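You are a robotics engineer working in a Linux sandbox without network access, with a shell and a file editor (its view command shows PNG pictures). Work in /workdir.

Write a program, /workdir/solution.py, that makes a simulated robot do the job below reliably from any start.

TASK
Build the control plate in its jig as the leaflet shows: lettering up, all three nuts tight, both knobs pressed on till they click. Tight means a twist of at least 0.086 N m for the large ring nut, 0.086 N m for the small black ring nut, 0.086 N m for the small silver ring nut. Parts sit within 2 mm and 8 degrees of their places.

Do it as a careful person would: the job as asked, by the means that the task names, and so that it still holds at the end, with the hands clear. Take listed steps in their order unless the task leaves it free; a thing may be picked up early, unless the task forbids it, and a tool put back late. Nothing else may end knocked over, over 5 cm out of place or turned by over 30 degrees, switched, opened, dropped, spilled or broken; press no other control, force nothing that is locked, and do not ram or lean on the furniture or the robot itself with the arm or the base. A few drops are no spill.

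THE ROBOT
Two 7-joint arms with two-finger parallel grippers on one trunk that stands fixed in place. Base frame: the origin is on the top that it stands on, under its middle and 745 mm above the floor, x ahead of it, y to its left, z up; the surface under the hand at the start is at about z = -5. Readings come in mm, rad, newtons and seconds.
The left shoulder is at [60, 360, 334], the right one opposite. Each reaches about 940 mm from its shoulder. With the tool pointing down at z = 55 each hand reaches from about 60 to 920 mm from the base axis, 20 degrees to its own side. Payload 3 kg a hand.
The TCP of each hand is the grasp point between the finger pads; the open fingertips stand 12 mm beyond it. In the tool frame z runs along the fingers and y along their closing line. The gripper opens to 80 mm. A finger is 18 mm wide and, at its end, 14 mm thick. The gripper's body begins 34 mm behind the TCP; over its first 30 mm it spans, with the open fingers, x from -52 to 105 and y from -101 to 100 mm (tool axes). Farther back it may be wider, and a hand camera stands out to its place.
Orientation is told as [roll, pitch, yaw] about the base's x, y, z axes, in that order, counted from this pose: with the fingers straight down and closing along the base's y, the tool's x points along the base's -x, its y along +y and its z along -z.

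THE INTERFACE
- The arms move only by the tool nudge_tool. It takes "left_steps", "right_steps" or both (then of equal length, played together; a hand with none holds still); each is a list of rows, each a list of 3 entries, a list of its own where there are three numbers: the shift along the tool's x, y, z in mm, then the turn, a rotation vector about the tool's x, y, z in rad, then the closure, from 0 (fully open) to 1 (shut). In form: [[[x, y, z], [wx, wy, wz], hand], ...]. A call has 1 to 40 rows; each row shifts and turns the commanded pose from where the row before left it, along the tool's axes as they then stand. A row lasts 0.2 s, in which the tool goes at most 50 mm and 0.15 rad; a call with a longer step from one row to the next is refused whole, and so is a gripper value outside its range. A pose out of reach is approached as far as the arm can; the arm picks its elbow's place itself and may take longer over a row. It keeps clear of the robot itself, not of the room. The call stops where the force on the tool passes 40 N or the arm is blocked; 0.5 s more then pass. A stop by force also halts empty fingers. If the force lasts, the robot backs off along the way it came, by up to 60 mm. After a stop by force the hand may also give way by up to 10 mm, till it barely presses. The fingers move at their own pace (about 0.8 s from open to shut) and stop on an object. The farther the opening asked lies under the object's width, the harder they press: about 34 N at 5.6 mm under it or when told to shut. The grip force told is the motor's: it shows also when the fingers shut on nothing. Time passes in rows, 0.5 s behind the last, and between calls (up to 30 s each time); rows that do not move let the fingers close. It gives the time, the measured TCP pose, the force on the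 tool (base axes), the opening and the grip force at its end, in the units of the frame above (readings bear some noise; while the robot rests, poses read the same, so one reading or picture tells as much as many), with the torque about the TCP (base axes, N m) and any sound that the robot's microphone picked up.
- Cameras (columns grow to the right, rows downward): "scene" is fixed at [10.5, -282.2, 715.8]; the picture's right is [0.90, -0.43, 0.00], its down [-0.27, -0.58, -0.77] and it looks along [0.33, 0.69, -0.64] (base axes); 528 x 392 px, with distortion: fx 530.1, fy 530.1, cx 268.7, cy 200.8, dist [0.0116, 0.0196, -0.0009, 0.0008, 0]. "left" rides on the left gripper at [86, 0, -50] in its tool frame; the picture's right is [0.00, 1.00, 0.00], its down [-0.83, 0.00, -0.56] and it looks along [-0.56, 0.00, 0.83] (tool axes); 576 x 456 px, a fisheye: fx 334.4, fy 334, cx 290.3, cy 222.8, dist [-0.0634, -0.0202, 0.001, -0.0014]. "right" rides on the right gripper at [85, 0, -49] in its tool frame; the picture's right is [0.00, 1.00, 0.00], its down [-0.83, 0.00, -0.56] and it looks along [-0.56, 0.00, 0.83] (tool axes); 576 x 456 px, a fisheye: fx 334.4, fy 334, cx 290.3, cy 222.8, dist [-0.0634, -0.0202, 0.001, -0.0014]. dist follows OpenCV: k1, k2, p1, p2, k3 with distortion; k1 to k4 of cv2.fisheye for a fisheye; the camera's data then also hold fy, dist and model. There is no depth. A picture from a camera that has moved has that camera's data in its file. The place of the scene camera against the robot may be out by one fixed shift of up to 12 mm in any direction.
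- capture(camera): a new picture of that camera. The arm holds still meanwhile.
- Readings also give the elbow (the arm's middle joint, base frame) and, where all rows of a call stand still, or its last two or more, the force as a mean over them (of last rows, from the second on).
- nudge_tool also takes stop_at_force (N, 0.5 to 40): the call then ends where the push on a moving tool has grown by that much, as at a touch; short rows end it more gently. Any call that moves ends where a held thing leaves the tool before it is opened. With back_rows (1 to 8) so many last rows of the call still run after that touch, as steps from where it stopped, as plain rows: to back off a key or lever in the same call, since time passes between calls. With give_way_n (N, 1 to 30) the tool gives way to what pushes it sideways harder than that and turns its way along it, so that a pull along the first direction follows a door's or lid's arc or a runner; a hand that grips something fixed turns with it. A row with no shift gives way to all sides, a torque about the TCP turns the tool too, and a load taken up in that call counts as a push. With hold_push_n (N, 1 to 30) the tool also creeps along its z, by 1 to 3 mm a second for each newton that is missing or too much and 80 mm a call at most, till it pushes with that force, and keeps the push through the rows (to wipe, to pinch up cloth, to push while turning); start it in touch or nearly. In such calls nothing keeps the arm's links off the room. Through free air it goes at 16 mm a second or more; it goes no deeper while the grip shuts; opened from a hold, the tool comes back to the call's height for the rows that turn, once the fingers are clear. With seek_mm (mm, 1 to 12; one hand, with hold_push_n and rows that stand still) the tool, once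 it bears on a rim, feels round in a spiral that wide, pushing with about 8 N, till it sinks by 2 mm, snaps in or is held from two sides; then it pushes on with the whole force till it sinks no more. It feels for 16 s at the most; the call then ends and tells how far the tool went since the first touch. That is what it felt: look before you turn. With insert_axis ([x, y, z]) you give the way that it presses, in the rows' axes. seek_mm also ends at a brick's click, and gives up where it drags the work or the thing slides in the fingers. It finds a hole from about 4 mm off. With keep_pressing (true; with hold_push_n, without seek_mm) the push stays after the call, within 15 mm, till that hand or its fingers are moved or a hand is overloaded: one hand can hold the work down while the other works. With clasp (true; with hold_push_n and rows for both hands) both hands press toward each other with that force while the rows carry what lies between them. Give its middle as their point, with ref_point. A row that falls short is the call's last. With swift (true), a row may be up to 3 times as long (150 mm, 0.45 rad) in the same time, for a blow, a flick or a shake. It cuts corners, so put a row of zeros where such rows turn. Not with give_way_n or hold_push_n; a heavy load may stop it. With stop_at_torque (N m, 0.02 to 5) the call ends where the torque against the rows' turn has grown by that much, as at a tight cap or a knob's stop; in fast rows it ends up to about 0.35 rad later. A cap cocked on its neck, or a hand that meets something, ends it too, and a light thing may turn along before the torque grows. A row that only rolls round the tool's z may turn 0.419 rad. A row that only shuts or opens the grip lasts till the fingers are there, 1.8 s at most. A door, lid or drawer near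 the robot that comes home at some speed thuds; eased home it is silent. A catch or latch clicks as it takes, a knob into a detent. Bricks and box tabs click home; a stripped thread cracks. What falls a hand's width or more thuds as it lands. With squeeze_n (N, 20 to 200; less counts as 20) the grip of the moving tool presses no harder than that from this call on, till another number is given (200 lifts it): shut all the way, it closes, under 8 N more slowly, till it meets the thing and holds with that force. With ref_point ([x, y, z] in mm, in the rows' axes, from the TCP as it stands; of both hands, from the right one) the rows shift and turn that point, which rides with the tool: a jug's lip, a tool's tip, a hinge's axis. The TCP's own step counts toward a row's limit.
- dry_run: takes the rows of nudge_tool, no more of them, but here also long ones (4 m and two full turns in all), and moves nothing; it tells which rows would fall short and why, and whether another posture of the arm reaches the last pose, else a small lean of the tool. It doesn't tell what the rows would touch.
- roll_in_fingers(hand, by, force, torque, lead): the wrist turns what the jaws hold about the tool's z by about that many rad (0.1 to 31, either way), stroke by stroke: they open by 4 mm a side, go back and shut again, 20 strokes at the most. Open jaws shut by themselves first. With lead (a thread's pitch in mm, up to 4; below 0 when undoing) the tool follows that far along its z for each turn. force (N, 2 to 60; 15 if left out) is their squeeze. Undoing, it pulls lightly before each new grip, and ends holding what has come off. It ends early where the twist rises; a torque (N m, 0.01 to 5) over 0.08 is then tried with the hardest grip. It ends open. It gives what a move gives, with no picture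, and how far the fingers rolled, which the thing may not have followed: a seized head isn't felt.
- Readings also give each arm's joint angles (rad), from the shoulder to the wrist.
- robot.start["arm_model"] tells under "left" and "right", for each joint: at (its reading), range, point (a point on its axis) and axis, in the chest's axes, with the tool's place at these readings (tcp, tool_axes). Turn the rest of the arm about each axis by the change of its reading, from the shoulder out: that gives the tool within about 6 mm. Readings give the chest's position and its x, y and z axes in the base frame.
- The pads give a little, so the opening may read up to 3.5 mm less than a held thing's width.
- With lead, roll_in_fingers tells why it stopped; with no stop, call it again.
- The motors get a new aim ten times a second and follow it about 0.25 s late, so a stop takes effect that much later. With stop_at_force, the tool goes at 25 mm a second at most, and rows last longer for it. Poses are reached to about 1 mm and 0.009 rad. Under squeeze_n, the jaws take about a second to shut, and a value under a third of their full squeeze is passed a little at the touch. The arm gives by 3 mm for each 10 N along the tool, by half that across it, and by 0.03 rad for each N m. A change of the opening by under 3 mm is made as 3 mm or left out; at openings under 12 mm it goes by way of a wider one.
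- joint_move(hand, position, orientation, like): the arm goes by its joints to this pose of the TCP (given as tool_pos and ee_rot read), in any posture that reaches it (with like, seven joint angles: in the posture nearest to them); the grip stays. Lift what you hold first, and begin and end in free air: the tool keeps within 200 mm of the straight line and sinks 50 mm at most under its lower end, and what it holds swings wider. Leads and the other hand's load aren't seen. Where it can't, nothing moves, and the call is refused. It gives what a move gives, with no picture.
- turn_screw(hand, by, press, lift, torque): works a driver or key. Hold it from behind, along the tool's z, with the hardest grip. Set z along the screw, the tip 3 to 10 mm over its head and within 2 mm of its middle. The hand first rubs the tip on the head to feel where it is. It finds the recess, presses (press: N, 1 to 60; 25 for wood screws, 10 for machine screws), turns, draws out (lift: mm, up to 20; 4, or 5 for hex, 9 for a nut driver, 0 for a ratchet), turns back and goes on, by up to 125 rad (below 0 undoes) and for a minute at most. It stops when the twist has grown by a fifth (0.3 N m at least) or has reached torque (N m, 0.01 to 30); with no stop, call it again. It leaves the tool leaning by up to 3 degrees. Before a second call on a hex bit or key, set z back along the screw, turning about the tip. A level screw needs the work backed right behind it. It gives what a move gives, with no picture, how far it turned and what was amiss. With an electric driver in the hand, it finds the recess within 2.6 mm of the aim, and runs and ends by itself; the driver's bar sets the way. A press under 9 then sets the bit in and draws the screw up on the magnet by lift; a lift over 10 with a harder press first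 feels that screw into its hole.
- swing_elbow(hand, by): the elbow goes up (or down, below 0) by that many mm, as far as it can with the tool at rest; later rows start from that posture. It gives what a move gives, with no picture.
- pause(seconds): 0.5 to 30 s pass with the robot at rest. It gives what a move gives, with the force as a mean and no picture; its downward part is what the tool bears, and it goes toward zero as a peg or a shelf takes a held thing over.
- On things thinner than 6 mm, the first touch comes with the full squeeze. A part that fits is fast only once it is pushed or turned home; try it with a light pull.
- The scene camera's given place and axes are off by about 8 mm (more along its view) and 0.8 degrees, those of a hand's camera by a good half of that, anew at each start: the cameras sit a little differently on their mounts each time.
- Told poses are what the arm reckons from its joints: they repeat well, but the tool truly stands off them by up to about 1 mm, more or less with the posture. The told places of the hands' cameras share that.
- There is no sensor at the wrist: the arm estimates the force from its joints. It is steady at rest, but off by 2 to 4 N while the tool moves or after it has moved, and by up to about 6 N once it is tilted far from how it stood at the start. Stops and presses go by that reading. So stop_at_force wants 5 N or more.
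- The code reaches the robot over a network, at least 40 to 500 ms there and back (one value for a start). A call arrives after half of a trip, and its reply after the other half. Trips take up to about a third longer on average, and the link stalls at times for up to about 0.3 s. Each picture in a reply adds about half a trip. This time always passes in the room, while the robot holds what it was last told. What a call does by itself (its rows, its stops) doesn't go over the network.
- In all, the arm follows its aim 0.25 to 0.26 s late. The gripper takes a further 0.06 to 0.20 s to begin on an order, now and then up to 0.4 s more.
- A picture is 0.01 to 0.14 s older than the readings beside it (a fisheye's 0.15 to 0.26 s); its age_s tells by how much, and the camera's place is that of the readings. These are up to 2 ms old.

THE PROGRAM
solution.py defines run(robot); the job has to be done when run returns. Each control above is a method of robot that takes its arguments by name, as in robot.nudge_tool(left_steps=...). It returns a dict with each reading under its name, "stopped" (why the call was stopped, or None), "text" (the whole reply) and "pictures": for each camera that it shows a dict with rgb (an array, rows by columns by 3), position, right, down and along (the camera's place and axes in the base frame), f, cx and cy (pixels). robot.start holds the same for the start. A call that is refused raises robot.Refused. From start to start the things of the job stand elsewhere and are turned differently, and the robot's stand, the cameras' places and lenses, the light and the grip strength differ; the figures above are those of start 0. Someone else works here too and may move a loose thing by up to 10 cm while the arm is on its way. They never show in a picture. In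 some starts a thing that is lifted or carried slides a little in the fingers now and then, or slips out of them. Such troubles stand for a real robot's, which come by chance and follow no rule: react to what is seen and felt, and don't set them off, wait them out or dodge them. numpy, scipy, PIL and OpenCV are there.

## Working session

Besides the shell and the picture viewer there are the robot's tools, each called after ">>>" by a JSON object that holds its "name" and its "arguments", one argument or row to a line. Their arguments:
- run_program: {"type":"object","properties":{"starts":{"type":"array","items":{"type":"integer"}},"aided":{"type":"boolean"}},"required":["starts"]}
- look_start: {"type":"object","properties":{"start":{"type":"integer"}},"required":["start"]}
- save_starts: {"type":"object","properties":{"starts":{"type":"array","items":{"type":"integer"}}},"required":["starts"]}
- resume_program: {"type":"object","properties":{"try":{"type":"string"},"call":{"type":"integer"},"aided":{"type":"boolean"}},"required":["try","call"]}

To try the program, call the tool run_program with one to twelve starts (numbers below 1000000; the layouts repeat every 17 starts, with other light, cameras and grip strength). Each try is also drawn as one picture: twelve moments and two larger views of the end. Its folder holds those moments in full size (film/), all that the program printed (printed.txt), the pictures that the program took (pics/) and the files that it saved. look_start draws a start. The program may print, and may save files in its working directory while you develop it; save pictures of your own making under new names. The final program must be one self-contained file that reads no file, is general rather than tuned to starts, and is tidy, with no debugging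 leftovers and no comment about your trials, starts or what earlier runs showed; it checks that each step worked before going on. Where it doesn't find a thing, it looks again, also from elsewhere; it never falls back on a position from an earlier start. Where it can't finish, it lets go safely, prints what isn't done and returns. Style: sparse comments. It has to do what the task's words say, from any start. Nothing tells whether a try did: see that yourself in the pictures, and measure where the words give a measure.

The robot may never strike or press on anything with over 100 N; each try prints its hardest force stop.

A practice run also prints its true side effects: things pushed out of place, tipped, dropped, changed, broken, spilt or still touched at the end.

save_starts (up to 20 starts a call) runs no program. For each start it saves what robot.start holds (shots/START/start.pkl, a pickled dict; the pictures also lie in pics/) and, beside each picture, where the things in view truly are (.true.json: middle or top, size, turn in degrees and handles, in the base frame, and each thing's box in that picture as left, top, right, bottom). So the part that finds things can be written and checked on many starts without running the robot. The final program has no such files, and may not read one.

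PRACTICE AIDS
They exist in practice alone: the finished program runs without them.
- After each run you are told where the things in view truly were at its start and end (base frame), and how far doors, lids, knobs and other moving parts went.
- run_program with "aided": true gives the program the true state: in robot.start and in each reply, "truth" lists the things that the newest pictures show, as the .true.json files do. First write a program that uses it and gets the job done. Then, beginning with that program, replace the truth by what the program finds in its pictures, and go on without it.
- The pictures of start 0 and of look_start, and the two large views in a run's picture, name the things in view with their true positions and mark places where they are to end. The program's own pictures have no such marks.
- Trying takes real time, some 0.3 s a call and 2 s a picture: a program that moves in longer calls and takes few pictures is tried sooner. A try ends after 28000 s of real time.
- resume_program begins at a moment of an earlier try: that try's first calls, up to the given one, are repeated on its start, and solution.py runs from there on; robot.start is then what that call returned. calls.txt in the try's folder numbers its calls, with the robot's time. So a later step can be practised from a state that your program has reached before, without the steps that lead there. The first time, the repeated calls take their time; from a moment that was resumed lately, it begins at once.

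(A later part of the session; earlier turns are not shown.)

```bash
cd /workdir && cat src/p1.py src/p2.py
```

```text
"""Builds the control plate in its jig with the left arm and its hand camera. Units: mm, rad, N."""
from collections import namedtuple
from contextlib import suppress
from itertools import chain, islice, product
from operator import itemgetter

import cv2
import numpy as np
from scipy import ndimage
from scipy.spatial.transform import Rotation

PI = np.pi
norm = np.linalg.norm
first, second = itemgetter(0), itemgetter(1)


class Trouble(Exception):
    """A step did not work."""


class Lost(Trouble):
    """A step did not work, and trying again will not help."""


class OutOfReach(Trouble):
    """The arm cannot make a planned move."""


# ---------------------------------------------------------------- geometry

def rot(vector):
    return Rotation.from_rotvec(vector).as_matrix()


def rotvec(R):
    return Rotation.from_matrix(R).as_rotvec()


def rz(a):
    c, s, o = np.cos(a), np.sin(a), np.zeros(np.shape(a))
    return np.stack([c, -s, o, s, c, o, o, o, o + 1], -1).reshape(o.shape + (3, 3))


def ry(a):
    c, s, o = np.cos(a), np.sin(a), np.zeros(np.shape(a))
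    return np.stack([c, o, s, o, o + 1, o, -s, o, c], -1).reshape(o.shape + (3, 3))


def wrap(a, period=2 * PI):
    return (a + period / 2) % period - period / 2


def unit(v):
    return v / (norm(v, axis=-1, keepdims=True) + 1e-12)


def grid(*axes):
    return np.stack(np.meshgrid(*axes, indexing="ij"), -1).reshape(-1, len(axes)).astype(float)


def downward(yaw, lean=0.0):
    """Tool axes with the fingers down; a lean above 0 raises the camera's side."""
    return rz(yaw) @ ry(lean) @ np.diag([-1.0, 1.0, -1.0])


class Pose:
    def __init__(self, p=(0, 0, 0), R=None):
        self.p = np.array(p, float)
        self.R = np.eye(3) if R is None else R

    def __call__(self, points):
        return np.asarray(points, float) @ self.R.T + self.p

    def __matmul__(self, other):
        return Pose(self(other.p), self.R @ other.R)

    @property
    def inv(self):
        return Pose(-self.p @ self.R, self.R.T)

    @property
    def yaw(self):
        return np.arctan2(self.R[1, 0], self.R[0, 0])

    @property
    def tilt(self):
        return np.arccos(np.clip(self.R[2, 2], -1, 1))

    def moved(self, shift, turn=(0, 0, 0)):
        return Pose(self.p + shift, rot(turn) @ self.R)

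    def raised(self, height):
        return self.moved([0, 0, height])


# ---------------------------------------------------------------- the arm's shape and postures

SHOULDER = np.array([60.0, 360.0, 334.0])
UPPER_ARM, FOREARM, WRIST = np.array([[82.5, 0, 316], [-82.5, 0, 384], [-88, 0, 207]])
LIMITS = np.array([[-2.862, -1.727, -2.862, 0.105, -2.862, -0.575, -3.647],
                   [2.862, 1.727, 2.862, 3.036, 2.862, 3.124, 2.076]])
# Balls that cover the links: link, centre in the link's frame, radius.
BALLS = np.array([
    [0, 0, 0, -290, 74], [0, -60, 0, -284, 90], [0, 0, 0, -220, 62],
    [1, 0, 65, 0, 64], [1, 0, 50, -50, 58], [1, 0, 15, -110, 57], [1, 0, 0, -170, 57],
    [2, 0, -65, 0, 64], [2, 0, 0, 0, 60], [2, 0, -50, 50, 58], [2, 0, -15, 110, 57], [2, 0, 0, 170, 57],
    [3, -82, 0, -90, 58], [3, 0, -60, 0, 66], [4, 0, 60, 0, 66], [4, -82, 0, 90, 58],
    [5, 0, 0, -220, 58], [5, 0, -50, -170, 48], [5, 0, -85, -110, 32], [5, 0, -90, -60, 36], [5, 0, -76, 0, 63],
    [6, 0, 0, 0, 54], [6, -88, 0, -42, 52], [6, -88, 0, 15, 48],
    [7, 0, 0, -130, 47], [7, 0, 58, -125, 32], [7, -34, 0, -56, 22], [7, 91, 0, -60, 21], [7, 55, 0, -75, 15],
    *[[7, 0, y, z, 31] for y in (-72, -36, 0, 36, 72) for z in (-60, -90)]], float)
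LINK, RADII = BALLS[:, 0].astype(int), BALLS[:, 4]
# Straight moves may come a little nearer to the robot itself than joint moves.
JOINT_SPARE, NUDGE_SPARE = 1.0, -4.0


def link_frames(q):
    """Axes and origins of the base and the seven links, for each row of joint angles."""
    R = [np.tile(np.eye(3), (len(q), 1, 1))]
    for i in range(7):
        R.append(R[-1] @ (ry(q[:, i]) if i % 2 else rz(-q[:, i])))
    shoulder = np.tile(SHOULDER, (len(q), 1))
    elbow = shoulder + R[3] @ UPPER_ARM
    wrist = elbow + R[4] @ FOREARM
    tcp = wrist + R[6] @ WRIST
    return np.stack(R, 1), np.stack([shoulder] * 3 + [elbow] * 2 + [wrist] * 2 + [tcp], 1)


def tool_at(q):
    R, P = link_frames(q[None])
    return Pose(P[0, 7], R[0, 7])


def postures(pose, samples=120):
    """All joint angles that reach a tool pose, sampled along the last joint."""
    q7 = np.linspace(*LIMITS[:, 6], samples)
    R6 = pose.R @ rz(q7)
    v = SHOULDER - pose.p + R6 @ WRIST
    a, b = norm(UPPER_ARM), norm(FOREARM)
    found = []
    with np.errstate(invalid="ignore"):
        q4 = np.arccos(((v ** 2).sum(1) - a * a - b * b) / (2 * a * b)) + np.arccos(UPPER_ARM @ FOREARM / a / b)
        v4 = -ry(-q4) @ UPPER_ARM - FOREARM
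        v6 = np.einsum("nij,ni->nj", R6, v)
        for side in (1, -1):
            q6 = wrap(side * np.arccos(v4[:, 2] / np.hypot(v6[:, 0], v6[:, 2])) - np.arctan2(v6[:, 0], v6[:, 2]))
            v5 = np.einsum("nij,nj->ni", ry(q6), v6)
            q5 = wrap(np.arctan2(v5[:, 1], v5[:, 0]) - np.arctan2(v4[:, 1], v4[:, 0]))
            R3 = R6 @ (ry(q4) @ rz(-q5) @ ry(q6)).transpose(0, 2, 1)
            for s in (1, -1):
                found.append(np.stack([-np.arctan2(s * R3[:, 1, 2], s * R3[:, 0, 2]), s * np.arccos(R3[:, 2, 2]),
                                       -np.arctan2(s * R3[:, 2, 1], -s * R3[:, 2, 0]), q4, q5, q6, q7], 1))
    q = np.vstack(found)
    return q[((q > LIMITS[0]) & (q < LIMITS[1])).all(1)]


def ball_centres(q):
    R, P = link_frames(q)
    return P[:, LINK] + np.einsum("nkij,kj->nki", R[:, LINK], BALLS[:, 1:4])


def self_clearance(q):
    """Room to spare beyond the distance that the robot keeps from itself."""
    c, near, far = ball_centres(q), LINK <= 2, LINK >= 5
    kept = RADII[near, None] + RADII[far] + np.where(LINK[far] == 7, 42, 18)
    return (norm(c[:, near, None] - c[:, None, far], axis=-1) - kept).min((1, 2))


def dexterity(q):
    R, P = link_frames(q)
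    axes = np.stack([R[:, i + 1, :, 1 if i % 2 else 2] for i in range(7)], 1)
    levers = P[:, 7:] - P[:, [0, 0, 0, 3, 5, 5, 7]]
    return np.linalg.svd(np.concatenate([np.cross(axes, levers) / 300, axes], 2), compute_uv=False)[:, -1]


def hand_points(opening):
    """Points on the fingers and a little outside the gripper's body and its fittings, in the tool frame."""
    profile = [(0, 12), (7, 12), (14, 12), (0, 3), (15, 3), (0, -6), (16, -6), (8, -16), (22, -16), (27, -26)]
    fingers = [(x, s * (opening / 2 + y), z) for x in (-9, 0, 9) for s in (-1, 1) for y, z in profile]
    span = np.linspace(-104, 104, 15)
    return np.vstack([fingers, grid([-22, 0, 22], span, [-31]), grid([-34, 34], span, [-62, -95]),
                      grid([-55, -38], [-18, 0, 18], [-34, -54, -74]), grid([72, 90, 107], [-15, 0, 15], [-37, -64])])


class Room:
    """Boxes that the arm keeps clear of, and the height above which the hand travels."""

    def __init__(self):
        self.boxes, self.ceiling = {}, 270.0
        self.add("mast", Pose([0, 0, 0], ry(-0.18)), [-30, -35, 0], [30, 35, 1000])
        self.add("mast foot", Pose(), [-70, -60, -20], [70, 60, 110])

    def add(self, name, pose, low, high):
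        low, high = np.array(low, float), np.array(high, float)
        self.boxes[name] = (pose((low + high) / 2), pose.R, (high - low) / 2)

    def distance(self, points, far=50.0):
        """How far each point is from the nearest box, up to far."""
        least, flat = np.full(points.shape[:-1], far), points.reshape(-1, 3)
        low, high = flat.min(0) - far, flat.max(0) + far
        centres, axes, halves = map(np.array, zip(*self.boxes.values()))
        reach = (np.abs(axes) * halves[:, None]).sum(2)
        for i in np.flatnonzero(((centres + reach > low) & (centres - reach < high)).all(1)):
            d = np.abs((points - centres[i]) @ axes[i]) - halves[i]
            least = np.minimum(least, norm(np.maximum(d, 0), axis=-1) + np.minimum(d.max(-1), 0))
        return least

    def clear(self, points, poses, margin):
        """Whether points of the tool stay clear on the straight way through the poses."""
        places = [pose(points) for pose in poses]
        swept = [np.linspace(a, b, 2 + int(norm(b[0] - a[0]) / 9))[1:] for a, b in zip(places, places[1:])]
        return all(self.distance(p, margin + 1.0).min() >= margin for p in places[:1] + swept)

    def arm_clearance(self, q):
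        links = (LINK >= 3) & (RADII > 31)
        return (self.distance(ball_centres(q)[:, links], 120.0) - RADII[links]).min(1)

    def strain(self, q, spare):
        """How awkward each posture is: near joint limits, itself, the room or a singularity."""
        def lack(value, enough):
            return np.maximum(0, 1 - value / enough) ** 2
        slack = np.minimum(q - LIMITS[0], LIMITS[1] - q)
        elbow = link_frames(q)[1][:, 3] - SHOULDER
        own, free = self_clearance(q), self.arm_clearance(q)
        return (2 * lack(slack, np.array([.5, .4, .5, .25, .5, .4, .6])).sum(1) + 4 * lack(slack, 0.06).sum(1)
                + 4 * lack(own, 40) + lack(own, 4) + 6 * lack(free, 45) + 3 * lack(dexterity(q), 0.3)
                + (elbow[:, 1] / 300) ** 2 + ((326 - elbow[:, 2]) / 300) ** 2
                + np.where((own < spare) | (free < 8), np.inf, 0))

    def effort(self, pose, spare=NUDGE_SPARE):
        q = postures(pose)
        return self.strain(q, spare).min() if len(q) else np.inf

    def way_out(self, pose, points):
        """Two straight legs from a pose up to where a joint move may begin or end; None if there are none."""
        rise = max(0, self.ceiling + 24 - pose(points)[:, 2].min())
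        outward = unit((pose.p - SHOULDER) * [1, 1, 0])
        for shift in (0, 15, 30, -25, 50, -50, 80, 110):
            gate = pose.raised(rise).moved(shift * outward)
            if self.clear(points, [gate], 13) and self.effort(gate, 5) < np.inf:
                for knee in (pose.raised(rise * share) for share in (1, 0.5, 0.2, 0.05)):
                    if self.clear(points, [pose, knee, gate], 0) and self.effort(knee) < np.inf:
                        return [knee, gate]
        return None

    def low_ways(self, start, end, points):
        """Ways between two poses in short legs that stay just above the work, each with a cost for its detour."""
        swing = rotvec(end.R @ start.R.T)
        outward = unit(((start.p + end.p) / 2 - SHOULDER) * [1, 1, 0])
        turns = [swing] + [swing - 2 * PI * unit(swing)] * bool(abs(swing[2]) > 1.2 and abs(unit(swing)[2]) > 0.99)
        for bow, (early, late), turn in product((0, 40, -40, 90), ((0, 1), (0.45, 1), (0.3, 0.7)), turns):
            t = np.linspace(0, 1, 101)
            p = start.p + np.outer(t, end.p - start.p) * [1, 1, 0] + np.outer(np.sin(PI * t), bow * outward)
            share = np.clip((t - early) / (late - early), 0, 1)
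            run = np.r_[0, np.cumsum(np.hypot(norm(np.diff(p, axis=0), axis=1) / 50, np.diff(share) * norm(turn) / 0.5))]
            stops = np.searchsorted(run, np.linspace(0, run[-1], 2 + int(run[-1])))
            poses = [Pose(p[i], rot(turn * share[i]) @ start.R) for i in stops]
            rises = [next((rise for rise in range(0, 120, 7) if self.clear(points, [a.raised(rise), b.raised(rise)], 9)), None)
                     for a, b in zip(poses, poses[1:])]
            if None not in rises:
                rises = np.maximum.accumulate(rises + [end.p[2] - start.p[2]])
                yield abs(bow) / 60 + early + 0.3 * norm(turn), [pose.raised(rise) for pose, rise in zip(poses, rises)]


# ---------------------------------------------------------------- moving

def rows_between(start, goal, closure, step, turn=0.13):
    w = rotvec(start.R.T @ goal.R)
    n = int(np.clip(np.ceil(max(norm(goal.p - start.p) / step, norm(w) / turn)), 1, 40))
    return [[((goal.p - start.p) / n @ start.R @ rot(w * i / n)).tolist(), (w / n).tolist(), closure]
            for i in range(n)]


def told_pose(reply, hand):
    return Pose(reply[hand + "_tool_pos"], Rotation.from_euler("xyz", reply[hand + "_ee_rot"]).as_matrix() @ downward(0))


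class Arm:
    def __init__(self, robot, room):
        self.robot, self.room = robot, room
        self.closure = float(np.clip(1 - robot.start["left_opening"] / 80, 0, 1))
        self.load = np.zeros((0, 3))
        self.sounds = ""
        self.note(robot.start)

    def note(self, reply, goal=None):
        """Takes over the readings. Rows add to the commanded pose, so that is tracked as the aim."""
        self.pose = told_pose(reply, "left")
        self.q = np.array(reply["left_joint angles"])
        self.opening = reply["left_opening"]
        self.sounds += str(reply.get("heard") or "")
        self.aim = self.pose
        if goal is not None and not reply["stopped"] and norm(goal.p - self.pose.p) < 2:
            self.aim = goal.moved(0.4 * (self.pose.p - goal.p), 0.4 * rotvec(self.pose.R @ goal.R.T))
        return reply

    @property
    def points(self):
        return np.vstack([hand_points(self.opening), self.load])

    def nudge(self, rows, goal=None, **options):
        return self.note(self.robot.nudge_tool(left_steps=rows, **options), goal)

    def still(self, count=1):
        return [[[0, 0, 0], [0, 0, 0], self.closure]] * count

    def jaws(self, opening, squeeze=200):
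        self.closure = float(1 - opening / 80)
        self.nudge(self.still(2), self.aim, squeeze_n=squeeze)

    def reaches(self, goal):
        rows = rows_between(self.aim, goal, self.closure, 12)
        return "fall short" not in self.robot.dry_run(left_steps=rows)["text"]

    def line(self, goal, tolerance=1.5):
        """Goes straight through free air."""
        if max(norm(goal.p - self.aim.p), 80 * norm(rotvec(goal.R @ self.aim.R.T))) < tolerance:
            return
        if not self.reaches(goal):
            raise OutOfReach("a straight move is out of reach")
        if self.nudge(rows_between(self.aim, goal, self.closure, 4), goal, stop_at_force=15)["stopped"]:
            raise Trouble("a straight move was stopped")

    def feel(self, goal, force=7):
        """Creeps toward a pose; tells whether something was touched."""
        return bool(self.nudge(rows_between(self.aim, goal, self.closure, 1.2), goal, stop_at_force=force)["stopped"])

    def ranked(self, poses, stay=0.06, spare=JOINT_SPARE):
        """Postures for the first pose from which the later ones follow smoothly, the best first, and their costs."""
        later = cost = None
        for i, pose in reversed(list(enumerate(poses))):
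            q = postures(pose)
            if not len(q):
                return q, np.array([np.inf])
            onward = 0 if later is None else (cost + self.gap(q[:, None], later)).min(1)
            later, cost = q, self.room.strain(q, NUDGE_SPARE if i else spare) / min(len(poses), 5) + onward
        cost = cost + stay * ((later - self.q) ** 2).sum(1)
        return later[np.argsort(cost)[:np.isfinite(cost).sum()]], np.sort(cost)

    @staticmethod
    def gap(a, b):
        return ((a - b) ** 2 * [1, 4, 1, 4, 4, 4, 4]).sum(-1)

    def margins(self, q, low=False):
        """For each posture, the room to spare at the robot itself, round the arm and round the hand."""
        R, P = link_frames(q)
        points = self.points @ R[:, 7].transpose(0, 2, 1) + P[:, 7:]
        hand = np.minimum(self.room.distance(points, 25.0), np.inf if low else points[..., 2] - self.room.ceiling)
        return np.stack([self_clearance(q), self.room.arm_clearance(q), hand.min(1)], 1)

    def route(self, goal, rng, detour):
        """Joint waypoints to a posture, each leg straight and clear; None if there are none."""
        need = np.clip(self.margins(np.array([self.q, goal])).min(0) - [1, 2, 1], [-8, 0, 8], [6, 20, 16])

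        def clear(a, b):
            q = np.linspace(a, b, 3 + int(np.abs(a - b).max() / 0.04))
            return (self.margins(q[2::5]) >= need).all() and (self.margins(q) >= need).all()

        if not detour and clear(self.q, goal):
            return [goal]
        vias = self.q + rng.uniform(0, 1, (400, 1)) * (goal - self.q)
        vias += rng.normal(size=vias.shape) * rng.uniform(0.05, 0.6, (400, 1)) * [1, .6, 1, .6, 1, .6, 1]
        for end, height in product((self.q, goal), (30, 70)):
            q = postures(tool_at(end).raised(height))
            vias = np.vstack([vias, q[np.argsort(self.gap(q, end))[:1]]])
        vias = np.clip(vias, LIMITS[0] + 0.03, LIMITS[1] - 0.03)
        vias = vias[(self.margins(vias) >= need + 3).all(1)]
        vias = vias[np.argsort(norm(vias - self.q, axis=1) + norm(vias - goal, axis=1))][:70]
        heads, tails = [], []
        for via in vias:
            out, home = clear(self.q, via), clear(via, goal)
            if out and home:
                return [via, goal]
            heads += [via] * bool(out)
            tails += [via] * bool(home)
        return next(([a, b, goal] for a in heads[:8] for b in tails[:8] if clear(a, b)), None)

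    def travel(self, *poses):
        """Goes round all obstacles to the first pose, in a posture that suits the later ones too."""
        rng, tried = np.random.default_rng(0), []
        for q in self.ranked(poses)[0]:
            if any(np.abs(q - other).max() < 0.3 for other in tried) or len(tried) > 5:
                continue
            tried.append(q)
            for detour in (False, True):
                route = self.route(q, rng, detour)
                if route is None:
                    break
                if all(self.joint_move(via) for via in route):
                    return
        raise OutOfReach("the arm finds no way to %s" % poses[0].p.round())

    def joint_move(self, q, splits=3):
        goal = tool_at(q)
        try:
            reply = self.robot.joint_move(hand="left", position=goal.p.tolist(), like=q.tolist(),
                                          orientation=Rotation.from_matrix(goal.R @ downward(0)).as_euler("xyz").tolist())
        except self.robot.Refused:
            # With a load the robot refuses ways that tilt the tool much, but takes them in halves.
            return splits > 0 and self.joint_move((self.q + q) / 2, splits - 1) and self.joint_move(q, splits - 1)
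        if self.note(reply, goal)["stopped"] or (len(self.load) and reply["left_finger_force"] < 3):
            raise Trouble("the arm was stopped or lost its load")
        return True

    def leave(self):
        """Rises to the height of travel."""
        if (self.margins(self.q[None]) < [JOINT_SPARE, -np.inf, 14]).any():
            rise = self.room.ceiling + 24 - self.aim(self.points)[:, 2].min()
            for pose in self.room.way_out(self.aim, self.points) or [self.aim.raised(max(rise, 0))]:
                self.line(pose)

    def visit(self, pose, *later, opening=None):
        """Comes down to a pose from above the work, in a posture that suits the later poses too."""
        self.leave()
        if opening is not None and abs(opening - self.opening) > 3:
            self.jaws(opening)
        way = self.room.way_out(pose, self.points)
        if way is None:
            raise OutOfReach("there is no room above %s" % pose.p.round())
        self.travel(way[1], way[0], pose, *later)
        self.line(way[0])
        self.line(pose)

    def low_way(self, start, later, points, stay):
        """The low way from a pose to the later ones that suits the arm best; empty if there is none."""
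        options = ((cost + self.ranked(way + later, stay, NUDGE_SPARE)[1][0], way)
                   for cost, way in self.room.low_ways(start, later[0], points))
        return min(islice((o for o in options if o[0] < np.inf), 6), key=first, default=(0, []))[1]

    def bring(self, pose, *later):
        """Carries the load low and slowly, steering the elbow; goes over the top where that cannot be done."""
        way = self.low_way(self.aim, [pose, *later], self.points, 3)
        with suppress(OutOfReach):
            for i, stop in enumerate(way):
                planned, options = self.ranked(way[i:] + [pose, *later], 3, NUDGE_SPARE)[0][0], postures(stop)
                natural = options[norm(options - self.q, axis=1).argmin()]
                steer = 0.2 < np.abs(planned - natural).max() < 1.2 and (
                    self.margins(np.linspace(self.q, planned, 12), True) >= [JOINT_SPARE, 8, 7]).all()
                if not (steer and self.joint_move(planned, 0)):
                    if self.room.arm_clearance(natural[None])[0] < 8:
                        raise OutOfReach("the elbow has no room")
                    self.line(stop)
            if way:
                return self.line(pose)
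        return self.visit(pose, *later)
```

```bash
cd /workdir && cat src/p3.py src/p4.py
```

```text
# ---------------------------------------------------------------- shapes

# For each colour, a direction in RGB in which it stands out from its surroundings.
CONTRAST = {"blue": (-.7, -.3, 1), "green": (-1, 1.1, -.2), "brass": (.4, .4, -1.3), "brown": (.8, -1.3, .2),
            "black": (-.4, -.4, -.4), "hole": (-.4, -.4, -.4), "silver": (-.4, 0, .8), "cream": (-.8, 1, 0),
            "paper": (.6, .4, -.2), "mirror": (0, 0, 0), "bore": (0, 0, 0), None: (0, 0, 0)}


class Solid:
    """A convex outline drawn up along z, tapering if asked."""

    def __init__(self, outline, z0, z1, colour, ends=None, taper=1.0):
        outline = np.array(outline, float)
        n = len(outline)
        low, high = np.c_[outline, np.full(n, z0)], np.c_[outline * taper, np.full(n, z1)]
        self.corners = np.vstack([low, high])
        self.normals = np.vstack([unit(np.cross(np.roll(low, -1, 0) - low, high - low)), [0, 0, -1], [0, 0, 1]])
        self.offsets = np.r_[(self.normals[:n] * low).sum(1), -z0, z1]
        self.colours = [list(CONTRAST).index(c) for c in [colour] * n + [ends or colour] * 2]
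        self.edges = [(high[i], high[(i + 1) % n]) for i in range(n)]
        if z1 - z0 > 0.1:
            self.edges += [(low[i], low[(i + 1) % n]) for i in range(n)] + list(zip(low, high))


def box(x0, x1, y0, y1, *rest, **more):
    return Solid([(x0, y0), (x1, y0), (x1, y1), (x0, y1)], *rest, **more)


def rod(radius, *rest, x=0.0, **more):
    a = np.arange(24) * PI / 12
    return Solid(np.c_[x + radius * np.cos(a), radius * np.sin(a)], *rest, **more)


class Shape:
    def __init__(self, solids, spacing=1.0):
        self.solids = solids
        self.corners = np.vstack([s.corners for s in solids])
        self.low, self.high = self.corners.min(0), self.corners.max(0)
        self.middle = np.array([0, 0, (self.low[2] + self.high[2]) / 2])
        self.radius = norm(self.corners - self.middle, axis=1).max()
        samples = [(a + (b - a) * (k + .5) / n, unit(b - a), i) for i, s in enumerate(solids) for a, b in s.edges
                   for n in [max(1, round(norm(b - a) / spacing))] for k in range(n)]
        self.points, self.tangents, self.owner = map(np.array, zip(*samples))
        self.hull = self.points[np.unique((self.points / 7).round(), axis=0, return_index=True)[1]]

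    def cast(self, eye, rays):
        """Depth, solid and colour that each ray meets first."""
        depth, solid = np.full(len(rays), np.inf), np.full(len(rays), -1)
        colour = solid.copy()
        for i, s in enumerate(self.solids):
            slope = rays @ s.normals.T
            t = (s.offsets - s.normals @ eye) / np.where(slope == 0, 1e-12, slope)
            entries = np.where(slope < 0, t, -np.inf)
            enter = entries.max(1)
            hit = (enter < np.where(slope < 0, np.inf, t).min(1)) & (enter < depth) & (enter > 0)
            depth[hit], solid[hit], colour[hit] = enter[hit], i, np.take(s.colours, entries[hit].argmax(1))
        return depth, solid, colour

    def outline(self, eye, stride=1):
        """Visible points where two colours meet, with tangents, sideways directions and the contrast across."""
        points, tangents, owner = self.points[::stride], self.tangents[::stride], self.owner[::stride]
        to = points - eye
        across = unit(np.cross(to, tangents))
        (d0, s0, c0), (d1, s1, c1) = (self.cast(eye, unit(to + e * across)) for e in (-0.02, 0.02))
        keep = (c0 != c1) & ((s0 == owner) | (s1 == owner)) & (np.minimum(d0, d1) > norm(to, axis=1) - 2)
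        contrast = np.array(list(CONTRAST.values()))
        return points[keep], tangents[keep], across[keep], (contrast[c1] - contrast[c0])[keep]


# ---------------------------------------------------------------- seeing

class View:
    """A fisheye picture from the hand camera; mount is the camera's true pose on the tool."""

    def __init__(self, picture, tool, mount, opening):
        self.rgb = np.asarray(picture["rgb"], np.float32)
        self.focal = np.array([picture["f"], picture["fy"]])
        self.centre = np.array([picture["cx"], picture["cy"]])
        self.bend = np.r_[np.array(picture["dist"])[3::-1], 1]
        self.tool, self.mount, self.opening = tool, mount, opening

    @property
    def camera(self):
        return self.tool @ self.mount

    def pixels(self, v):
        r = np.hypot(v[..., 0], v[..., 1]) + 1e-9
        angle = np.minimum(np.arctan2(r, v[..., 2]), 1.3)
        return v[..., :2] * (angle * np.polyval(self.bend, angle ** 2) / r)[..., None] * self.focal + self.centre

    def project(self, points):
        return self.pixels(self.camera.inv(points))

    def sample(self, uv, image=None):
        uv = uv.astype(np.float32)
        return cv2.remap(self.rgb if image is None else image, uv[..., 0], uv[..., 1], cv2.INTER_LINEAR,
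                         borderMode=cv2.BORDER_REPLICATE)

    def inside(self, uv, border=4):
        size = np.array(self.rgb.shape[1::-1])
        return ((uv > border) & (uv < size - border)).all(-1) & (norm((uv - self.centre) / self.focal, axis=-1) < 0.92)

    def slopes(self, blur):
        """Colour gradients along columns and rows, relative to the brightness."""
        smooth = cv2.GaussianBlur(self.rgb, (0, 0), blur)
        scale = np.float32(np.hypot(blur, 1)) / (1.5 + 0.1 * smooth.mean(2, keepdims=True))
        return [np.gradient(smooth, axis=axis) * scale for axis in (1, 0)]

    def salience(self, colour, scale):
        """How much each pixel stands out from its surroundings; scale is in pixels per mm."""
        around = cv2.medianBlur(self.rgb.astype(np.uint8), 2 * int(min(45 * scale, 100)) + 1).astype(np.float32)
        change = (self.rgb - around) / (around.mean(2, keepdims=True) + 30)
        distinct = colour in ("blue", "green", "brass", "black")
        return (np.maximum(change @ CONTRAST[colour], 0) if distinct else norm(change, axis=2)).astype(np.float32)

    def match(self, seen, outline, reach):
        """Looks across each outline point for the edge. seen maps the outline into the camera's frame."""
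        points, tangents, across, contrast = outline
        uv = self.pixels(seen(points))
        along = unit(self.pixels(seen(points + 0.1 * tangents)) - uv)
        normal = along[:, ::-1] * [1, -1]
        normal *= np.sign(((self.pixels(seen(points + 0.1 * across)) - uv) * normal).sum(1))[:, None]
        steps = np.arange(-reach - 2, reach + 2.01, 0.5)
        line = uv[:, None] + steps[:, None] * normal[:, None]
        profile = sum(self.sample(line + k * along[:, None]) for k in (-1.5, -.5, .5, 1.5)) / 4
        slope = ndimage.gaussian_filter1d(profile, 1.6, axis=1, order=1, mode="nearest") * 2
        strength = norm(slope, axis=2)
        rating = strength * np.where((slope * contrast[:, None]).sum(2) >= 0, 1, 0.3) * np.exp(-(steps / reach) ** 2)
        peaks = (strength >= np.roll(strength, 1, 1)) & (strength > np.roll(strength, -1, 1)) & (abs(steps) <= reach)
        k, rows = np.clip((rating * peaks).argmax(1), 1, len(steps) - 2), np.arange(len(uv))
        a, b, c = (strength[rows, k + i] for i in (-1, 0, 1))
        offset = steps[k] + 0.25 * np.clip((c - a) / np.maximum(2 * b - a - c, 1e-6), -1, 1)
        clarity = np.clip(b / (1.5 + 0.1 * profile[rows, k].mean(1)), 0, 1) * peaks[rows, k] * self.inside(uv)
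        return uv + offset[:, None] * normal, normal, clarity, offset


def solve(links, x, priors, reaches=(6, 4, 2.5, 2)):
    """Fits parameters so that outlines fall on edges. links(x) lists (view, outline function, pose in the camera).

    Returns them with the share of each outline that lies on clear edges.
    """
    for reach in reaches:
        found = []
        for view, outline, seen in links(x):
            edge = outline(view, seen)
            found.append((edge[0], *view.match(seen, edge, reach)) if len(edge[0]) else None)

        def misses(x):
            return [((view.pixels(seen(f[0])) - f[1]) * f[2]).sum(1) if f else np.zeros(0)
                    for (view, _, seen), f in zip(links(x), found)]

        def residuals(x):
            return np.concatenate(misses(x) + [priors(x)])

        clarity = np.concatenate([f[3] if f else [] for f in found])
        for width in (reach, reach / 2, reach / 4):
            r = residuals(x)
            weight = np.r_[clarity / np.sqrt(1 + (r[:len(clarity)] / width) ** 2), np.ones(len(r) - len(clarity))]
            J = np.array([residuals(x + d) - r for d in 1e-5 * np.eye(len(x))]).T * 1e5
            x = x - np.linalg.lstsq(J * weight[:, None], r * weight, rcond=None)[0]
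    return x, [float(np.mean(f[3] * np.exp(-(m / 1.2) ** 2))) if f else 0.0 for m, f in zip(misses(x), found)]


# ---------------------------------------------------------------- the parts

PITCH, JIG_TOP, POCKET_FLOOR, BOARD_DROP, POST = 52.0, 19.0, 10.0, 14.0, 7.0
LEAFLET_LEAN = rot([-0.47, 0, 0])


def rounded(x, y, radius, steps):
    return [((x - radius) * np.sign(np.cos(a + PI / 4)) + radius * np.cos(a + b),
             (y - radius) * np.sign(np.sin(a + PI / 4)) + radius * np.sin(a + b))
            for a in np.arange(4) * PI / 2 for b in np.linspace(0, PI / 2, steps)]


def jig_shape():
    pocket = (JIG_TOP, JIG_TOP + 0.01, "hole")
    return Shape([Solid(rounded(89.73, 34.7, 5, 4), JIG_TOP - 0.01, JIG_TOP, "silver"),
                  box(-PITCH - 8.92, -PITCH + 8.92, -6.94, 6.94, *pocket),
                  *[box(x - 9.32, x + 9.32, -8.92, 8.92, *pocket) for x in (0, PITCH)],
                  *[box(x - 4.83, x + 4.83, -13, 0, *pocket) for x in (0, PITCH)]], 2.0)


def pot_shape(colour):
    return Shape([box(-6.9, 6.9, -7.1, 8, 0, 13, colour), box(-5.9, 5.9, -8.5, -7.1, .5, 12, "brown"),
                  box(-9, 9, -4.95, 4.95, 12.5, 13.8, "silver"), rod(8.5, 13, 20.85, colour),
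                  rod(8.6, 20.85, 21.95, "silver"), rod(8.6, 21.95, 23.3, "brown"),
                  box(-7.9, 7.9, -12.9, 0, 21.95, 23.3, "brown"), rod(8.7, 23.3, 24.6, colour),
                  box(-8.8, 8.8, -2.5, 2.5, 19.4, 24.3, "silver"), rod(3.92, 24.6, 33.1, "brass"),
                  rod(2.98, 33.1, 43.25, "brass"), rod(2.98, 43.25, 44.15, "brass", taper=0.7)])


def switch_shape():
    return Shape([box(-8.35, 8.35, -6.5, 6.5, 0, 5, "brown"), box(-7, 7, -6.2, 6.2, 5, 15, "brown"),
                  *[box(x - .6, x + .6, -5.1, 5.1, 5, 23.4, "mirror") for x in (-7.55, 7.55)],
                  box(-8, 8, -6.5, 6.5, 23.3, 24.7, "silver"), rod(5.65, 24.7, 33.2, "silver"),
                  rod(1.5, 33.2, 39.8, "mirror"), rod(2.45, 39.8, 48.2, "cream", taper=1.66),
                  rod(4.07, 48.2, 51.1, "cream", taper=0.85), rod(3.46, 51.1, 52.8, "cream", taper=0.4)])


def plate_shape():
    return Shape([Solid(rounded(78, 17.88, 9.2, 2), 0, 2, "brass"),
                  *[rod(r, 2, 2.01, "hole", x=x) for r, x in ((6.2, -PITCH), (4.33, 0), (4.33, PITCH))]], 2.0)


def nut_shape(radius, colour):
    sides = "mirror" if colour == "silver" else colour
    return Shape([rod(radius, 0, 5.9, sides, ends=colour), rod(radius - 2.9, 5.9, 5.91, "bore")])


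def knob_shape(colour):
    return Shape([rod(9.75, 0, 14.5, colour), rod(9.5, 14.5, 17.2, colour, taper=0.64),
                  rod(6.1, 17.2, 18, colour, taper=0.33)])


def finger_shape(opening):
    spans = [(9.5, 0, 15, -6.5, 12.3), (11.5, 7, 31, -35, -6)]
    return Shape([box(-x, x, *sorted([s * (opening / 2 + a), s * (opening / 2 + b)]), z0, z1, "black")
                  for s in (-1, 1) for x, a, b, z0, z1 in spans] + [box(-22, 22, -110, 110, -60, -33, "black")], 500)


def pad_outline(opening):
    """The edges of the dark finger pads, as the hand camera sees them."""
    edges = [((7.2, 1, 10.96), (7.2, 8.5, 10.96), (0, 0, 1)), ((8.8, 9.27, 9), (8.8, 9.35, -4.5), (0, 1, 0)),
             ((6, 8, -5.7), (-7, 8, -5.7), (0, 1, 0)), ((-8.05, 1.5, -5.7), (-8.05, 7, -5.7), (-1, 0, 0))]
    rows = [(np.add(point, [0, opening / 2, 0]) * side, unit(np.subtract(b, a)) * side, out * side, [0.4] * 3)
            for side in np.array([[1, 1, 1], [1, -1, 1]]) for a, b, out in edges for point in np.linspace(a, b, 8)]
    return [np.array(column, float) for column in zip(*rows)]


JIG, LEAFLET = jig_shape(), Shape([box(-210, 210, 0, 0.01, 0, 120, "paper")], 6.0)


class Eye:
    """The left hand's camera."""

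    def __init__(self, robot, arm):
        self.robot, self.arm = robot, arm
        self.mount = self.told_mount = arm.pose.inv @ self.told_camera(robot.capture(camera="left")["pictures"]["left"])

    @staticmethod
    def told_camera(picture):
        return Pose(picture["position"], rot(rotvec(np.array([picture[k] for k in ("right", "down", "along")]).T)))

    def look(self):
        picture = self.robot.capture(camera="left")["pictures"]["left"]
        return View(picture, self.told_camera(picture) @ self.told_mount.inv, self.mount, self.arm.opening)

    def find_pads(self, views):
        """The camera's shift on its mount, roughly, from where the pads show."""
        span = np.arange(-10, 10.1, 0.5)
        shifts = grid(span, span, span[::3]) @ np.array([[.53, 0, .85], [0, 1, 0], [-.85, 0, .53]])
        score = 0
        for view in views:
            points, tangents, out, _ = pad_outline(view.opening)
            to, light = points - self.told_mount.p, np.log(view.rgb.mean(2) + 8)
            across = unit(np.cross(to, tangents))
            across *= np.sign((across * out).sum(1))[:, None]
            a, b = (view.sample(view.pixels((to + e * across - shifts[:, None]) @ self.told_mount.R), light)
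                    for e in (0.6, -0.6))
            score = score + np.tanh(2 * (a - b)).mean(1)
        self.mount = self.told_mount.moved(shifts[score.argmax()])
        for view in views:
            view.mount = self.mount

    def calibrate(self, views, jigs):
        """Fits the mount to the pads and to the jig, which is level."""
        def links(x):
            mount = self.mount.moved(x[:3], x[3:6])
            return ([(view, lambda v, _: pad_outline(v.opening), mount.inv) for view in views] +
                    [(view, visible(JIG), (view.tool.moved(0, [y[4], y[5], 0]) @ mount).inv @ jig.moved(y[:3], [0, 0, y[3]]))
                     for view, jig, y in zip(views, jigs, x[6:].reshape(-1, 6))])
        spread = np.r_[[5] * 3, [0.02] * 3, [10, 10, 10, 0.1, 0.002, 0.002] * len(jigs)]
        x, scores = solve(links, np.zeros(len(spread)), lambda x: 0.4 * x / spread, (5, 3, 2, 2))
        self.mount = self.mount.moved(x[:3], x[3:6])
        for view in views:
            view.mount = self.mount
        return scores


def visible(shape, others=()):
    """An outline function that leaves out what the fingers and the other (shape, pose) pairs hide."""
    def outline(view, seen):
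        edge = shape.outline(seen.inv.p)
        to = seen(edge[0])
        keep = view.inside(view.pixels(to))
        for other, pose in [(finger_shape(view.opening), view.tool), *others]:
            back = pose.inv @ view.camera
            for side in (-0.8, 0.8):
                rays = unit(to + side * edge[2] @ seen.R.T) @ back.R.T
                keep &= other.cast(back.p, rays)[0] > norm(to, axis=1) + 0.5
        return [column[keep] for column in edge]
    return outline


def fit(view, shape, pose, spread, others=(), reaches=(6, 4, 2.5, 2), axes=np.eye(3)):
    """Refines a pose. spread tells how far it may shift along the axes and turn about its middle."""
    def placed(x):
        turned = pose.moved(axes @ x[:3], axes @ x[3:])
        return turned.moved((pose.R - turned.R) @ shape.middle)

    def links(x):
        return [(view, visible(shape, others), view.camera.inv @ placed(x))]

    x, (score,) = solve(links, np.zeros(6), lambda x: x / np.maximum(spread, 1e-6), reaches)
    return placed(x), score


def scan(view, shape, poses, shifts, blur):
    """Slides each pose to where its outline lies best on edges. Returns (score, pose) pairs, the best first."""
    slopes, found = view.slopes(blur), []
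    for pose in poses:
        edge = shape.outline(pose.inv(view.camera.p), 1 + len(shape.points) // 600)
        points, tangents, across, contrast = (column[::1 + len(column) // 120] for column in edge)
        places = pose(points) + shifts[:, None]
        uv = view.project(places)
        along = unit(view.project(places + 0.1 * tangents @ pose.R.T) - uv).astype(np.float32)
        du, dv = (view.sample(uv, slope) for slope in slopes)
        step = dv * along[..., :1] - du * along[..., 1:]
        sharp = norm(step, axis=2) - norm(du * along[..., :1] + dv * along[..., 1:], axis=2)
        scores = (np.tanh(sharp.clip(0)) * ((step * contrast).sum(2) >= 0) * view.inside(uv)).mean(1)
        found.append((scores.max(), pose.moved(shifts[scores.argmax()])))
    return sorted(found, key=first, reverse=True)


def shows_colour(view, shape, pose, colour):
    """Whether the faces that should have a colour do."""
    eye = pose.inv(view.camera.p)
    points = grid(*np.linspace(shape.low, shape.high, 9).T)
    points = points[shape.cast(eye, unit(points - eye))[2] == list(CONTRAST).index(colour)]
    if len(points) < 10:
        return True
    r, g, b = np.median(view.sample(view.project(pose(points))[None])[0], 0) / np.percentile(view.rgb, 65)
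    return {"blue": b > 1.2 * max(r, g), "green": g > 1.15 * max(r, b), "brass": b < 0.6 * r,
            "black": g < 0.6}.get(colour, g > 0.45)
```

```bash
cd /workdir && cat src/p5.py src/p6.py
```

```text
# ---------------------------------------------------------------- the kit

# A place to grip a part: its middle, the width there, the hand's yaws, how low the fingers may reach, and a cost.
Hold = namedtuple("Hold", "point width yaws floor cost")
ACROSS_X, ACROSS_Y, ANY_WAY = (PI / 2, -PI / 2), (0, PI), tuple(np.arange(24) * PI / 12)


class Part:
    """seat and home are in the jig's frame; from the height entry the part goes straight down to its seat."""

    def __init__(self, name, colour, shape, seat, entry, holds, home=None):
        self.name, self.colour, self.shape, self.entry, self.holds = name, colour, shape, entry, holds
        self.seat, self.home = Pose(seat), home and Pose(home)
        self.kind = name.split()[-1]
        self.round = self.kind in ("nut", "knob")
        self.pose = self.last_seen = None
        self.barred = []

    def rest(self, R):
        """The part turned so, centred on the origin and touching the plane there."""
        return Pose([*-(R @ self.shape.middle)[:2], -(self.shape.corners @ R[2]).min()], R)

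    def rests(self):
        """The ways that the part can stand or lie."""
        period = {"pot": 2 * PI, "plate": 2 * PI, "switch": PI}.get(self.kind, 0.1)
        standing = [rz(yaw) for yaw in np.arange(0, period, PI / (36 if self.kind == "plate" else 12))]
        lying = [rz(yaw) @ ry(PI / 2) @ rz(roll) for yaw in ANY_WAY for roll in np.arange(0, period, PI / 2)]
        return [self.rest(R) for R in standing + lying * (self.kind != "plate")]


def kit():
    """The parts in the leaflet's order."""
    def pot(colour, x):
        holds = [Hold((0, 0, 22), 17.6, ACROSS_X, 11, 0), Hold((0, 0, 31), 7.8, ANY_WAY, 25.4, 1.5),
                 Hold((0, -3, 21), 23.5, ACROSS_Y, 11, 3), Hold((0, 0, 40), 6, ANY_WAY, 33.4, 6)]
        return Part(colour + " pot", colour, pot_shape(colour), (x, 0, POCKET_FLOOR), JIG_TOP, holds)

    def nut(name, colour, radius, x, home):
        return Part(name, colour, nut_shape(radius, colour), (x, 0, 36.7), 63 if x < 0 else 55,
                    [Hold((0, 0, 5), 2 * radius, ANY_WAY, 1, 0)], (home, -45, POST))

    def knob(colour, x, home):
        return Part(colour + " knob", colour, knob_shape(colour), (x, 0, 44.3), 55,
                    [Hold((0, 0, 9), 19.5, ANY_WAY, -3, 0)], (home, 40, POST))

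    return [Part("toggle switch", "cream", switch_shape(), (-PITCH, 0, POCKET_FLOOR), JIG_TOP,
                 [Hold((0, 0, 22), 13, ACROSS_Y, 11, 0), Hold((0, 0, 22), 16.5, ACROSS_X, 11, 0.5),
                  Hold((0, 0, 31), 11.3, ANY_WAY, 25.5, 1.5)], (-245, -50, 0)),
            pot("blue", 0), pot("green", PITCH),
            Part("plate", "brass", plate_shape(), (0, 0, 34.7), 63,
                 [Hold((x, 0, z), 35.8, ACROSS_Y, -6, (x / 40) ** 2 + 2 * (z - 1))
                  for x in (0, -10, 10, -44, 44, -54, 54, -63, 63) for z in (1, 3.6)], (-199, 50.5, POST)),
            nut("large nut", "silver", 9.17, -PITCH, 140), nut("black nut", "black", 7.17, 0, 192),
            nut("silver nut", "silver", 7.17, PITCH, 244), knob("black", 0, 170), knob("cream", PITCH, 226)]


# ---------------------------------------------------------------- planning

# tool is the hand's pose in the part's frame, and clear its pose when drawn back from the part.
Grip = namedtuple("Grip", "cost tool clear width")
Transfer = namedtuple("Transfer", "cost grip goal height final")
PAD_POINTS = np.array([(x, 0, z) for z in (6, 7, 8, 8.7) for x in (0, -2.5, 2.5, -5, 5)])
GAP, LIFT, STROKE_STEP = 13.0, 14.0, PI / 12


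class Planner:
    """Finds the next transfer of a part: to its seat, or to a place where it can be gripped anew."""

    def __init__(self, room, jig, part):
        self.room, self.jig, self.part, self.known = room, jig, part, {}

    def effort(self, pose):
        key = tuple(np.r_[pose.p, 100 * pose.R.ravel()].round())
            barred = any(norm(pose.p - bad.p) < 12 and norm(pose.R - bad.R) < 0.2 for bad in self.part.barred)
            self.known[key] = np.inf if barred else self.room.effort(pose)

    def grips(self, pose):
        """The ways to grip the part as it rests, the best first."""
        up, shape, found = pose.R[2], self.part.shape, []
        lying = abs(up[2]) < 0.8
        for hold in self.part.holds:
            tips = grid([-9, 9], np.outer([-0.5, 0.5], hold.width + np.array([0, GAP, GAP + 28])).ravel(), [12])
            body = hand_points(hold.width)[60:]
            yaws = np.arctan2(up[1], up[0]) + np.array([0, PI]) if lying and hold.yaws is ANY_WAY else hold.yaws
            for yaw, lean in product(yaws, np.radians(np.r_[-130:131:5] if lying else np.r_[-50:51:10, 55:71:5])):
                R = downward(yaw, lean)
                if abs(up @ R[:, 1]) > 0.4 or up @ R[:, 2] > -0.3:
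                    continue
                at = hold.point + (tips - PAD_POINTS[:, None]) @ R.T
                fits = (at[..., 2].min(1) > hold.floor - 0.01) & (self.room.distance(pose(at), 1.0).min(1) > 0.2)
                pad = PAD_POINTS[fits.argmax()]
                tool = Pose(hold.point - R @ pad, R)
                if fits.any() and not ((tool(body) > shape.low) & (tool(body) < shape.high)).all(1).any():
                    back = 20 - min(0, tool.inv(shape.corners)[:, 2].min())
                    cost = hold.cost + 6 * np.arccos(min(1, -up @ R[:, 2])) + 0.3 * (pad[2] - 6)
                    found.append(Grip(cost, tool, tool @ Pose([0, 0, -back]), hold.width))
        return sorted(found, key=first)

    def access(self, pose, grip, height):
        """The effort of taking or leaving the part at a pose; infinite where the hand has no room."""
        at, above, away = pose @ grip.tool, pose.raised(height) @ grip.tool, pose @ grip.clear
        if not (self.room.clear(hand_points(grip.width + GAP), [at, away], 0)
                and self.room.clear(hand_points(grip.width), [at, above], 0) and self.effort(at) < np.inf):
            return np.inf
        return (self.effort(at) + self.effort(above) + self.effort(away)) / 3

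    def has_ways(self, pose, grip, height):
        loaded = np.vstack([hand_points(grip.width), grip.tool.inv(self.part.shape.hull)])
        return (self.room.way_out(pose @ grip.clear, hand_points(grip.width + GAP))
                and self.room.way_out(pose.raised(height) @ grip.tool, loaded))

    def stroke(self, tool):
        """How far the hand can turn clockwise from a pose, and the effort of it."""
        efforts = [self.effort(tool @ Pose(R=rz(k * STROKE_STEP))) for k in range(1, 10)]
        steps = next((k for k, effort in enumerate(efforts) if effort == np.inf), len(efforts))
        return steps * STROKE_STEP, (sum(efforts[:steps]) + 30 * (len(efforts) - steps)) / len(efforts)

    def transfers(self, pose, goals, height, final):
        for grip in self.grips(pose):
            screwed = final and self.part.kind == "nut"
            taking = np.inf if screwed and grip.tool.R[2, 2] > -0.999 else self.access(pose, grip, LIFT)
            for cost, goal in goals if taking < np.inf else []:
                cost += grip.cost + taking + self.access(self.jig @ goal, grip, height)
                if cost < np.inf:
                    cost += 0.4 * norm(rotvec(self.jig.R @ goal.R @ pose.R.T))
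                    cost += 2 * self.stroke(self.jig @ goal @ grip.tool)[1] if screwed else 0
                    yield Transfer(cost, grip, goal, height, final)

    def best(self, pose, goals, height, final, count, regrips):
        options = sorted(islice(self.transfers(pose, goals, height, final), count), key=first)
        for t in options[:25]:
            if (self.has_ways(pose, t.grip, LIFT) and self.has_ways(self.jig @ t.goal, t.grip, height)
                    and (final or self.plan(self.jig @ t.goal, regrips - 1, 6))):
                return t
        return None

    def spots(self, rest, on_jig):
        """Free places on the board or the jig to set the part down, with their costs."""
        points = grid(np.r_[-200:261:10], np.r_[-70:71:10], [0])
        if on_jig:
            points = np.vstack([grid([-78, -26, 26, 78], [-23, 0, 23], [JIG_TOP]), grid([-PITCH, 0, PITCH], [23], [JIG_TOP])])
        around = rest(self.part.shape.hull)
        radius = norm(around[:, :2], axis=1).max() + 4
        ring = grid(np.linspace(-radius, radius, 7), np.linspace(-radius, radius, 7), [2, 12])
        points = points[self.room.distance(self.jig(points[:, None] + ring)).min(1) > 1]
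        if not len(points):
            return []
        cost = (np.abs(norm((self.jig(points) - SHOULDER)[:, :2], axis=1) - 340) / 100
                - self.room.distance(self.jig(points + [0, 0, 30])) / 10)
        chosen = []
        for i in np.argsort(cost):
            if on_jig or (len(chosen) < 4 and all(norm(points[i] - points[k]) > 35 for k in chosen)):
                chosen.append(i)
        return [(cost[i], Pose(points[i], rz(yaw)) @ rest) for i in chosen for yaw in ANY_WAY[::2]]

    def plan(self, pose, regrips=2, count=400):
        part = self.part
        seats = [(0, part.seat @ Pose(R=rz(yaw))) for yaw in (ANY_WAY if part.round else [0])]
        found = self.best(pose, seats, part.entry + 7 - part.seat.p[2], True, count, 0)
        stages = [(Pose(), False), (Pose(), True), (part.rest(pose.R), False)]
        for rest, on_jig in stages[:regrips + 1 if regrips else 0]:
            found = found or self.best(pose, self.spots(rest, on_jig), 10, False, count // 3, 1 + (rest.tilt > 0.5))
        return found


# ---------------------------------------------------------------- the workplace

LEVEL, RESTING = [5, 5, 5, 0, 0, 0.1], [4, 4, 0.5, 0.002, 0.002, 0.15]


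class Bench:
    """What is known of the workplace."""

    def __init__(self):
        self.room, self.parts, self.jig, self.foot = Room(), kit(), None, None

    def set_jig(self, jig):
        self.jig, self.room.ceiling = jig, jig.p[2] + 56
        boxes = {"table": ([-900, -900, -100], [900, 900, -BOARD_DROP]), "board": ([-280, -100, -30], [280, 100, 0]),
                 "jig": ([-90, -35, 0], [90, 35, JIG_TOP]), "end cleats": ([-99, -16, 0], [99, 16, 10]),
                 "left cleats": ([-86, -44, 0], [-58, 44, 10]), "right cleats": ([58, -44, 0], [86, 44, 10]),
                 "wall": ([-600, -900, -100], [-320, 900, 1500]), "next board": ([305, -100, -30], [900, 100, 30])}
        for name, (low, high) in boxes.items():
            self.room.add(name, jig, low, high)
        self.room.add("next leaflet", jig @ Pose([370, 150, -BOARD_DROP], LEAFLET_LEAN), [0, 0, 0], [450, 100, 300])
        for part in self.parts:
            if part.kind == "plate":
                for x in (-27, 27):
                    self.room.add("rail %d" % x, jig @ part.home, [x - 4, -22, -POST], [x + 4, 22, 0])
            elif part.round:
                self.room.add(part.name + " post", jig @ part.home, [-4.5, -4.5, -POST], [4.5, 4.5, part.shape.middle[2]])

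    def set_leaflet(self, foot):
        self.foot = foot
        self.room.add("leaflet", foot @ Pose(R=LEAFLET_LEAN), [-216, -2, 0], [216, 100, 300])

    def set_part(self, part, pose):
        """Notes where a part rests; None while it is held or lost."""
        part.pose, corners = pose, part.shape.corners
        for piece, points in (("body", corners[corners[:, 2] < 25]), ("stem", corners[corners[:, 2] >= 25])):
            self.room.boxes.pop((part.name, piece), None)
            if pose is not None and len(points):
                self.room.add((part.name, piece), pose, points.min(0) * [1, 1, 0], points.max(0))

    def plan(self, part):
        pose = part.pose
        self.set_part(part, None)
        transfer = Planner(self.room, self.jig, part).plan(pose)
        self.set_part(part, pose)
        return transfer

    def on_ground(self, points):
        """Base points dropped onto the jig, the board or the table."""
        x, y, _ = self.jig.inv(points).T
        z = np.select([(abs(x) < 90) & (abs(y) < 35), (abs(x) < 280) & (abs(y) < 100)], [JIG_TOP, 0], -BOARD_DROP)
        return self.jig(np.stack([x, y, z], -1))

    def others(self, part=None):
        return [(other.shape, other.pose) for other in self.parts if other is not part and other.pose is not None]

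    @staticmethod
    def spot_jig(view):
        poses = [Pose([300, 330, 9], rz(yaw - PI / 2)) for yaw in np.radians(np.r_[-24:25:3])]
        found = scan(view, JIG, poses, grid(np.r_[-120:121:4], np.r_[-220:221:4], [0]), 2.5)
        return max((fit(view, JIG, pose, [9, 9, 9, 0, 0, 0.1], (), (8, 5, 3, 2)) for _, pose in found[:3]),
                   key=second)

    def spot_leaflet(self, view):
        poses = [self.jig @ Pose([0, 170, -BOARD_DROP], rz(yaw) @ LEAFLET_LEAN) for yaw in np.radians(np.r_[-20:21])]
        score, pose = scan(view, LEAFLET, poses, grid(np.r_[-150:151:5], np.r_[-55:70:3], [0]) @ self.jig.R.T, 2)[0]
        return pose @ Pose(R=LEAFLET_LEAN.T), score

    def leads(self, view, part, near, radius, count):
        """Places near a point where something like the part shows, as (strength, place) pairs."""
        xs, ys = np.r_[-310:370:2], np.r_[-260:240:2]
        ground = self.on_ground(self.jig(grid(xs, ys, [0])))
        points = ground + [0, 0, min(part.shape.middle[2], 14)]
        scale, uv = view.focal[0] / norm(near - view.camera.p), view.project(points)
        blur = scale * (12 if part.kind == "plate" else part.shape.radius ** 0.5)
        heat = view.sample(uv.reshape(len(xs), -1, 2), cv2.GaussianBlur(view.salience(part.colour, scale), (0, 0), blur))
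        free = view.inside(uv) & (self.room.distance(ground + [0, 0, 80], 3.0) > 2)
        free &= (self.foot.inv(points)[:, 1] < -3) | (abs(self.foot.inv(points)[:, 0]) > 215)
        for shape, pose in self.others(part) + [(finger_shape(view.opening), view.tool)]:
            eye = pose.inv(view.camera.p)
            rays = unit(pose.inv(points) - eye)
            close = norm(np.cross(rays, shape.middle - eye), axis=1) < shape.radius
            free[close] &= np.isinf(shape.cast(eye, rays[close])[0])
        heat *= heat == ndimage.maximum_filter(heat, 7)
        heat = heat.ravel() * free / (1 + (norm((points - near)[:, :2], axis=1) / radius) ** 2)
        found = []
        for i in np.argsort(-heat)[:(heat > 0.25 * heat.max()).sum()]:
            if len(found) < count and all(norm((ground[i] - place)[:2]) > 0.6 * part.shape.radius for _, place in found):
                found.append((heat[i] / heat.max(), ground[i]))
        return found

    def recognise(self, view, part, place):
        """The resting pose near a place that suits a picture best, and its score."""
        scale, reach = view.focal[0] / norm(place - view.camera.p), 6 + part.shape.radius / 3
        step = max(1.0, 1.3 / scale, part.shape.radius / 40)
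        span = np.arange(-reach, reach, step)
        shifts = self.on_ground(place + grid(span, span, [0])) - place
        found = scan(view, part.shape, [rest.moved(place) for rest in part.rests()], shifts, 0.7 * step * scale)
        return max((fit(view, part.shape, pose, RESTING, (), (4, 2.5, 2)) for _, pose in found[:6]),
                   key=second)
```

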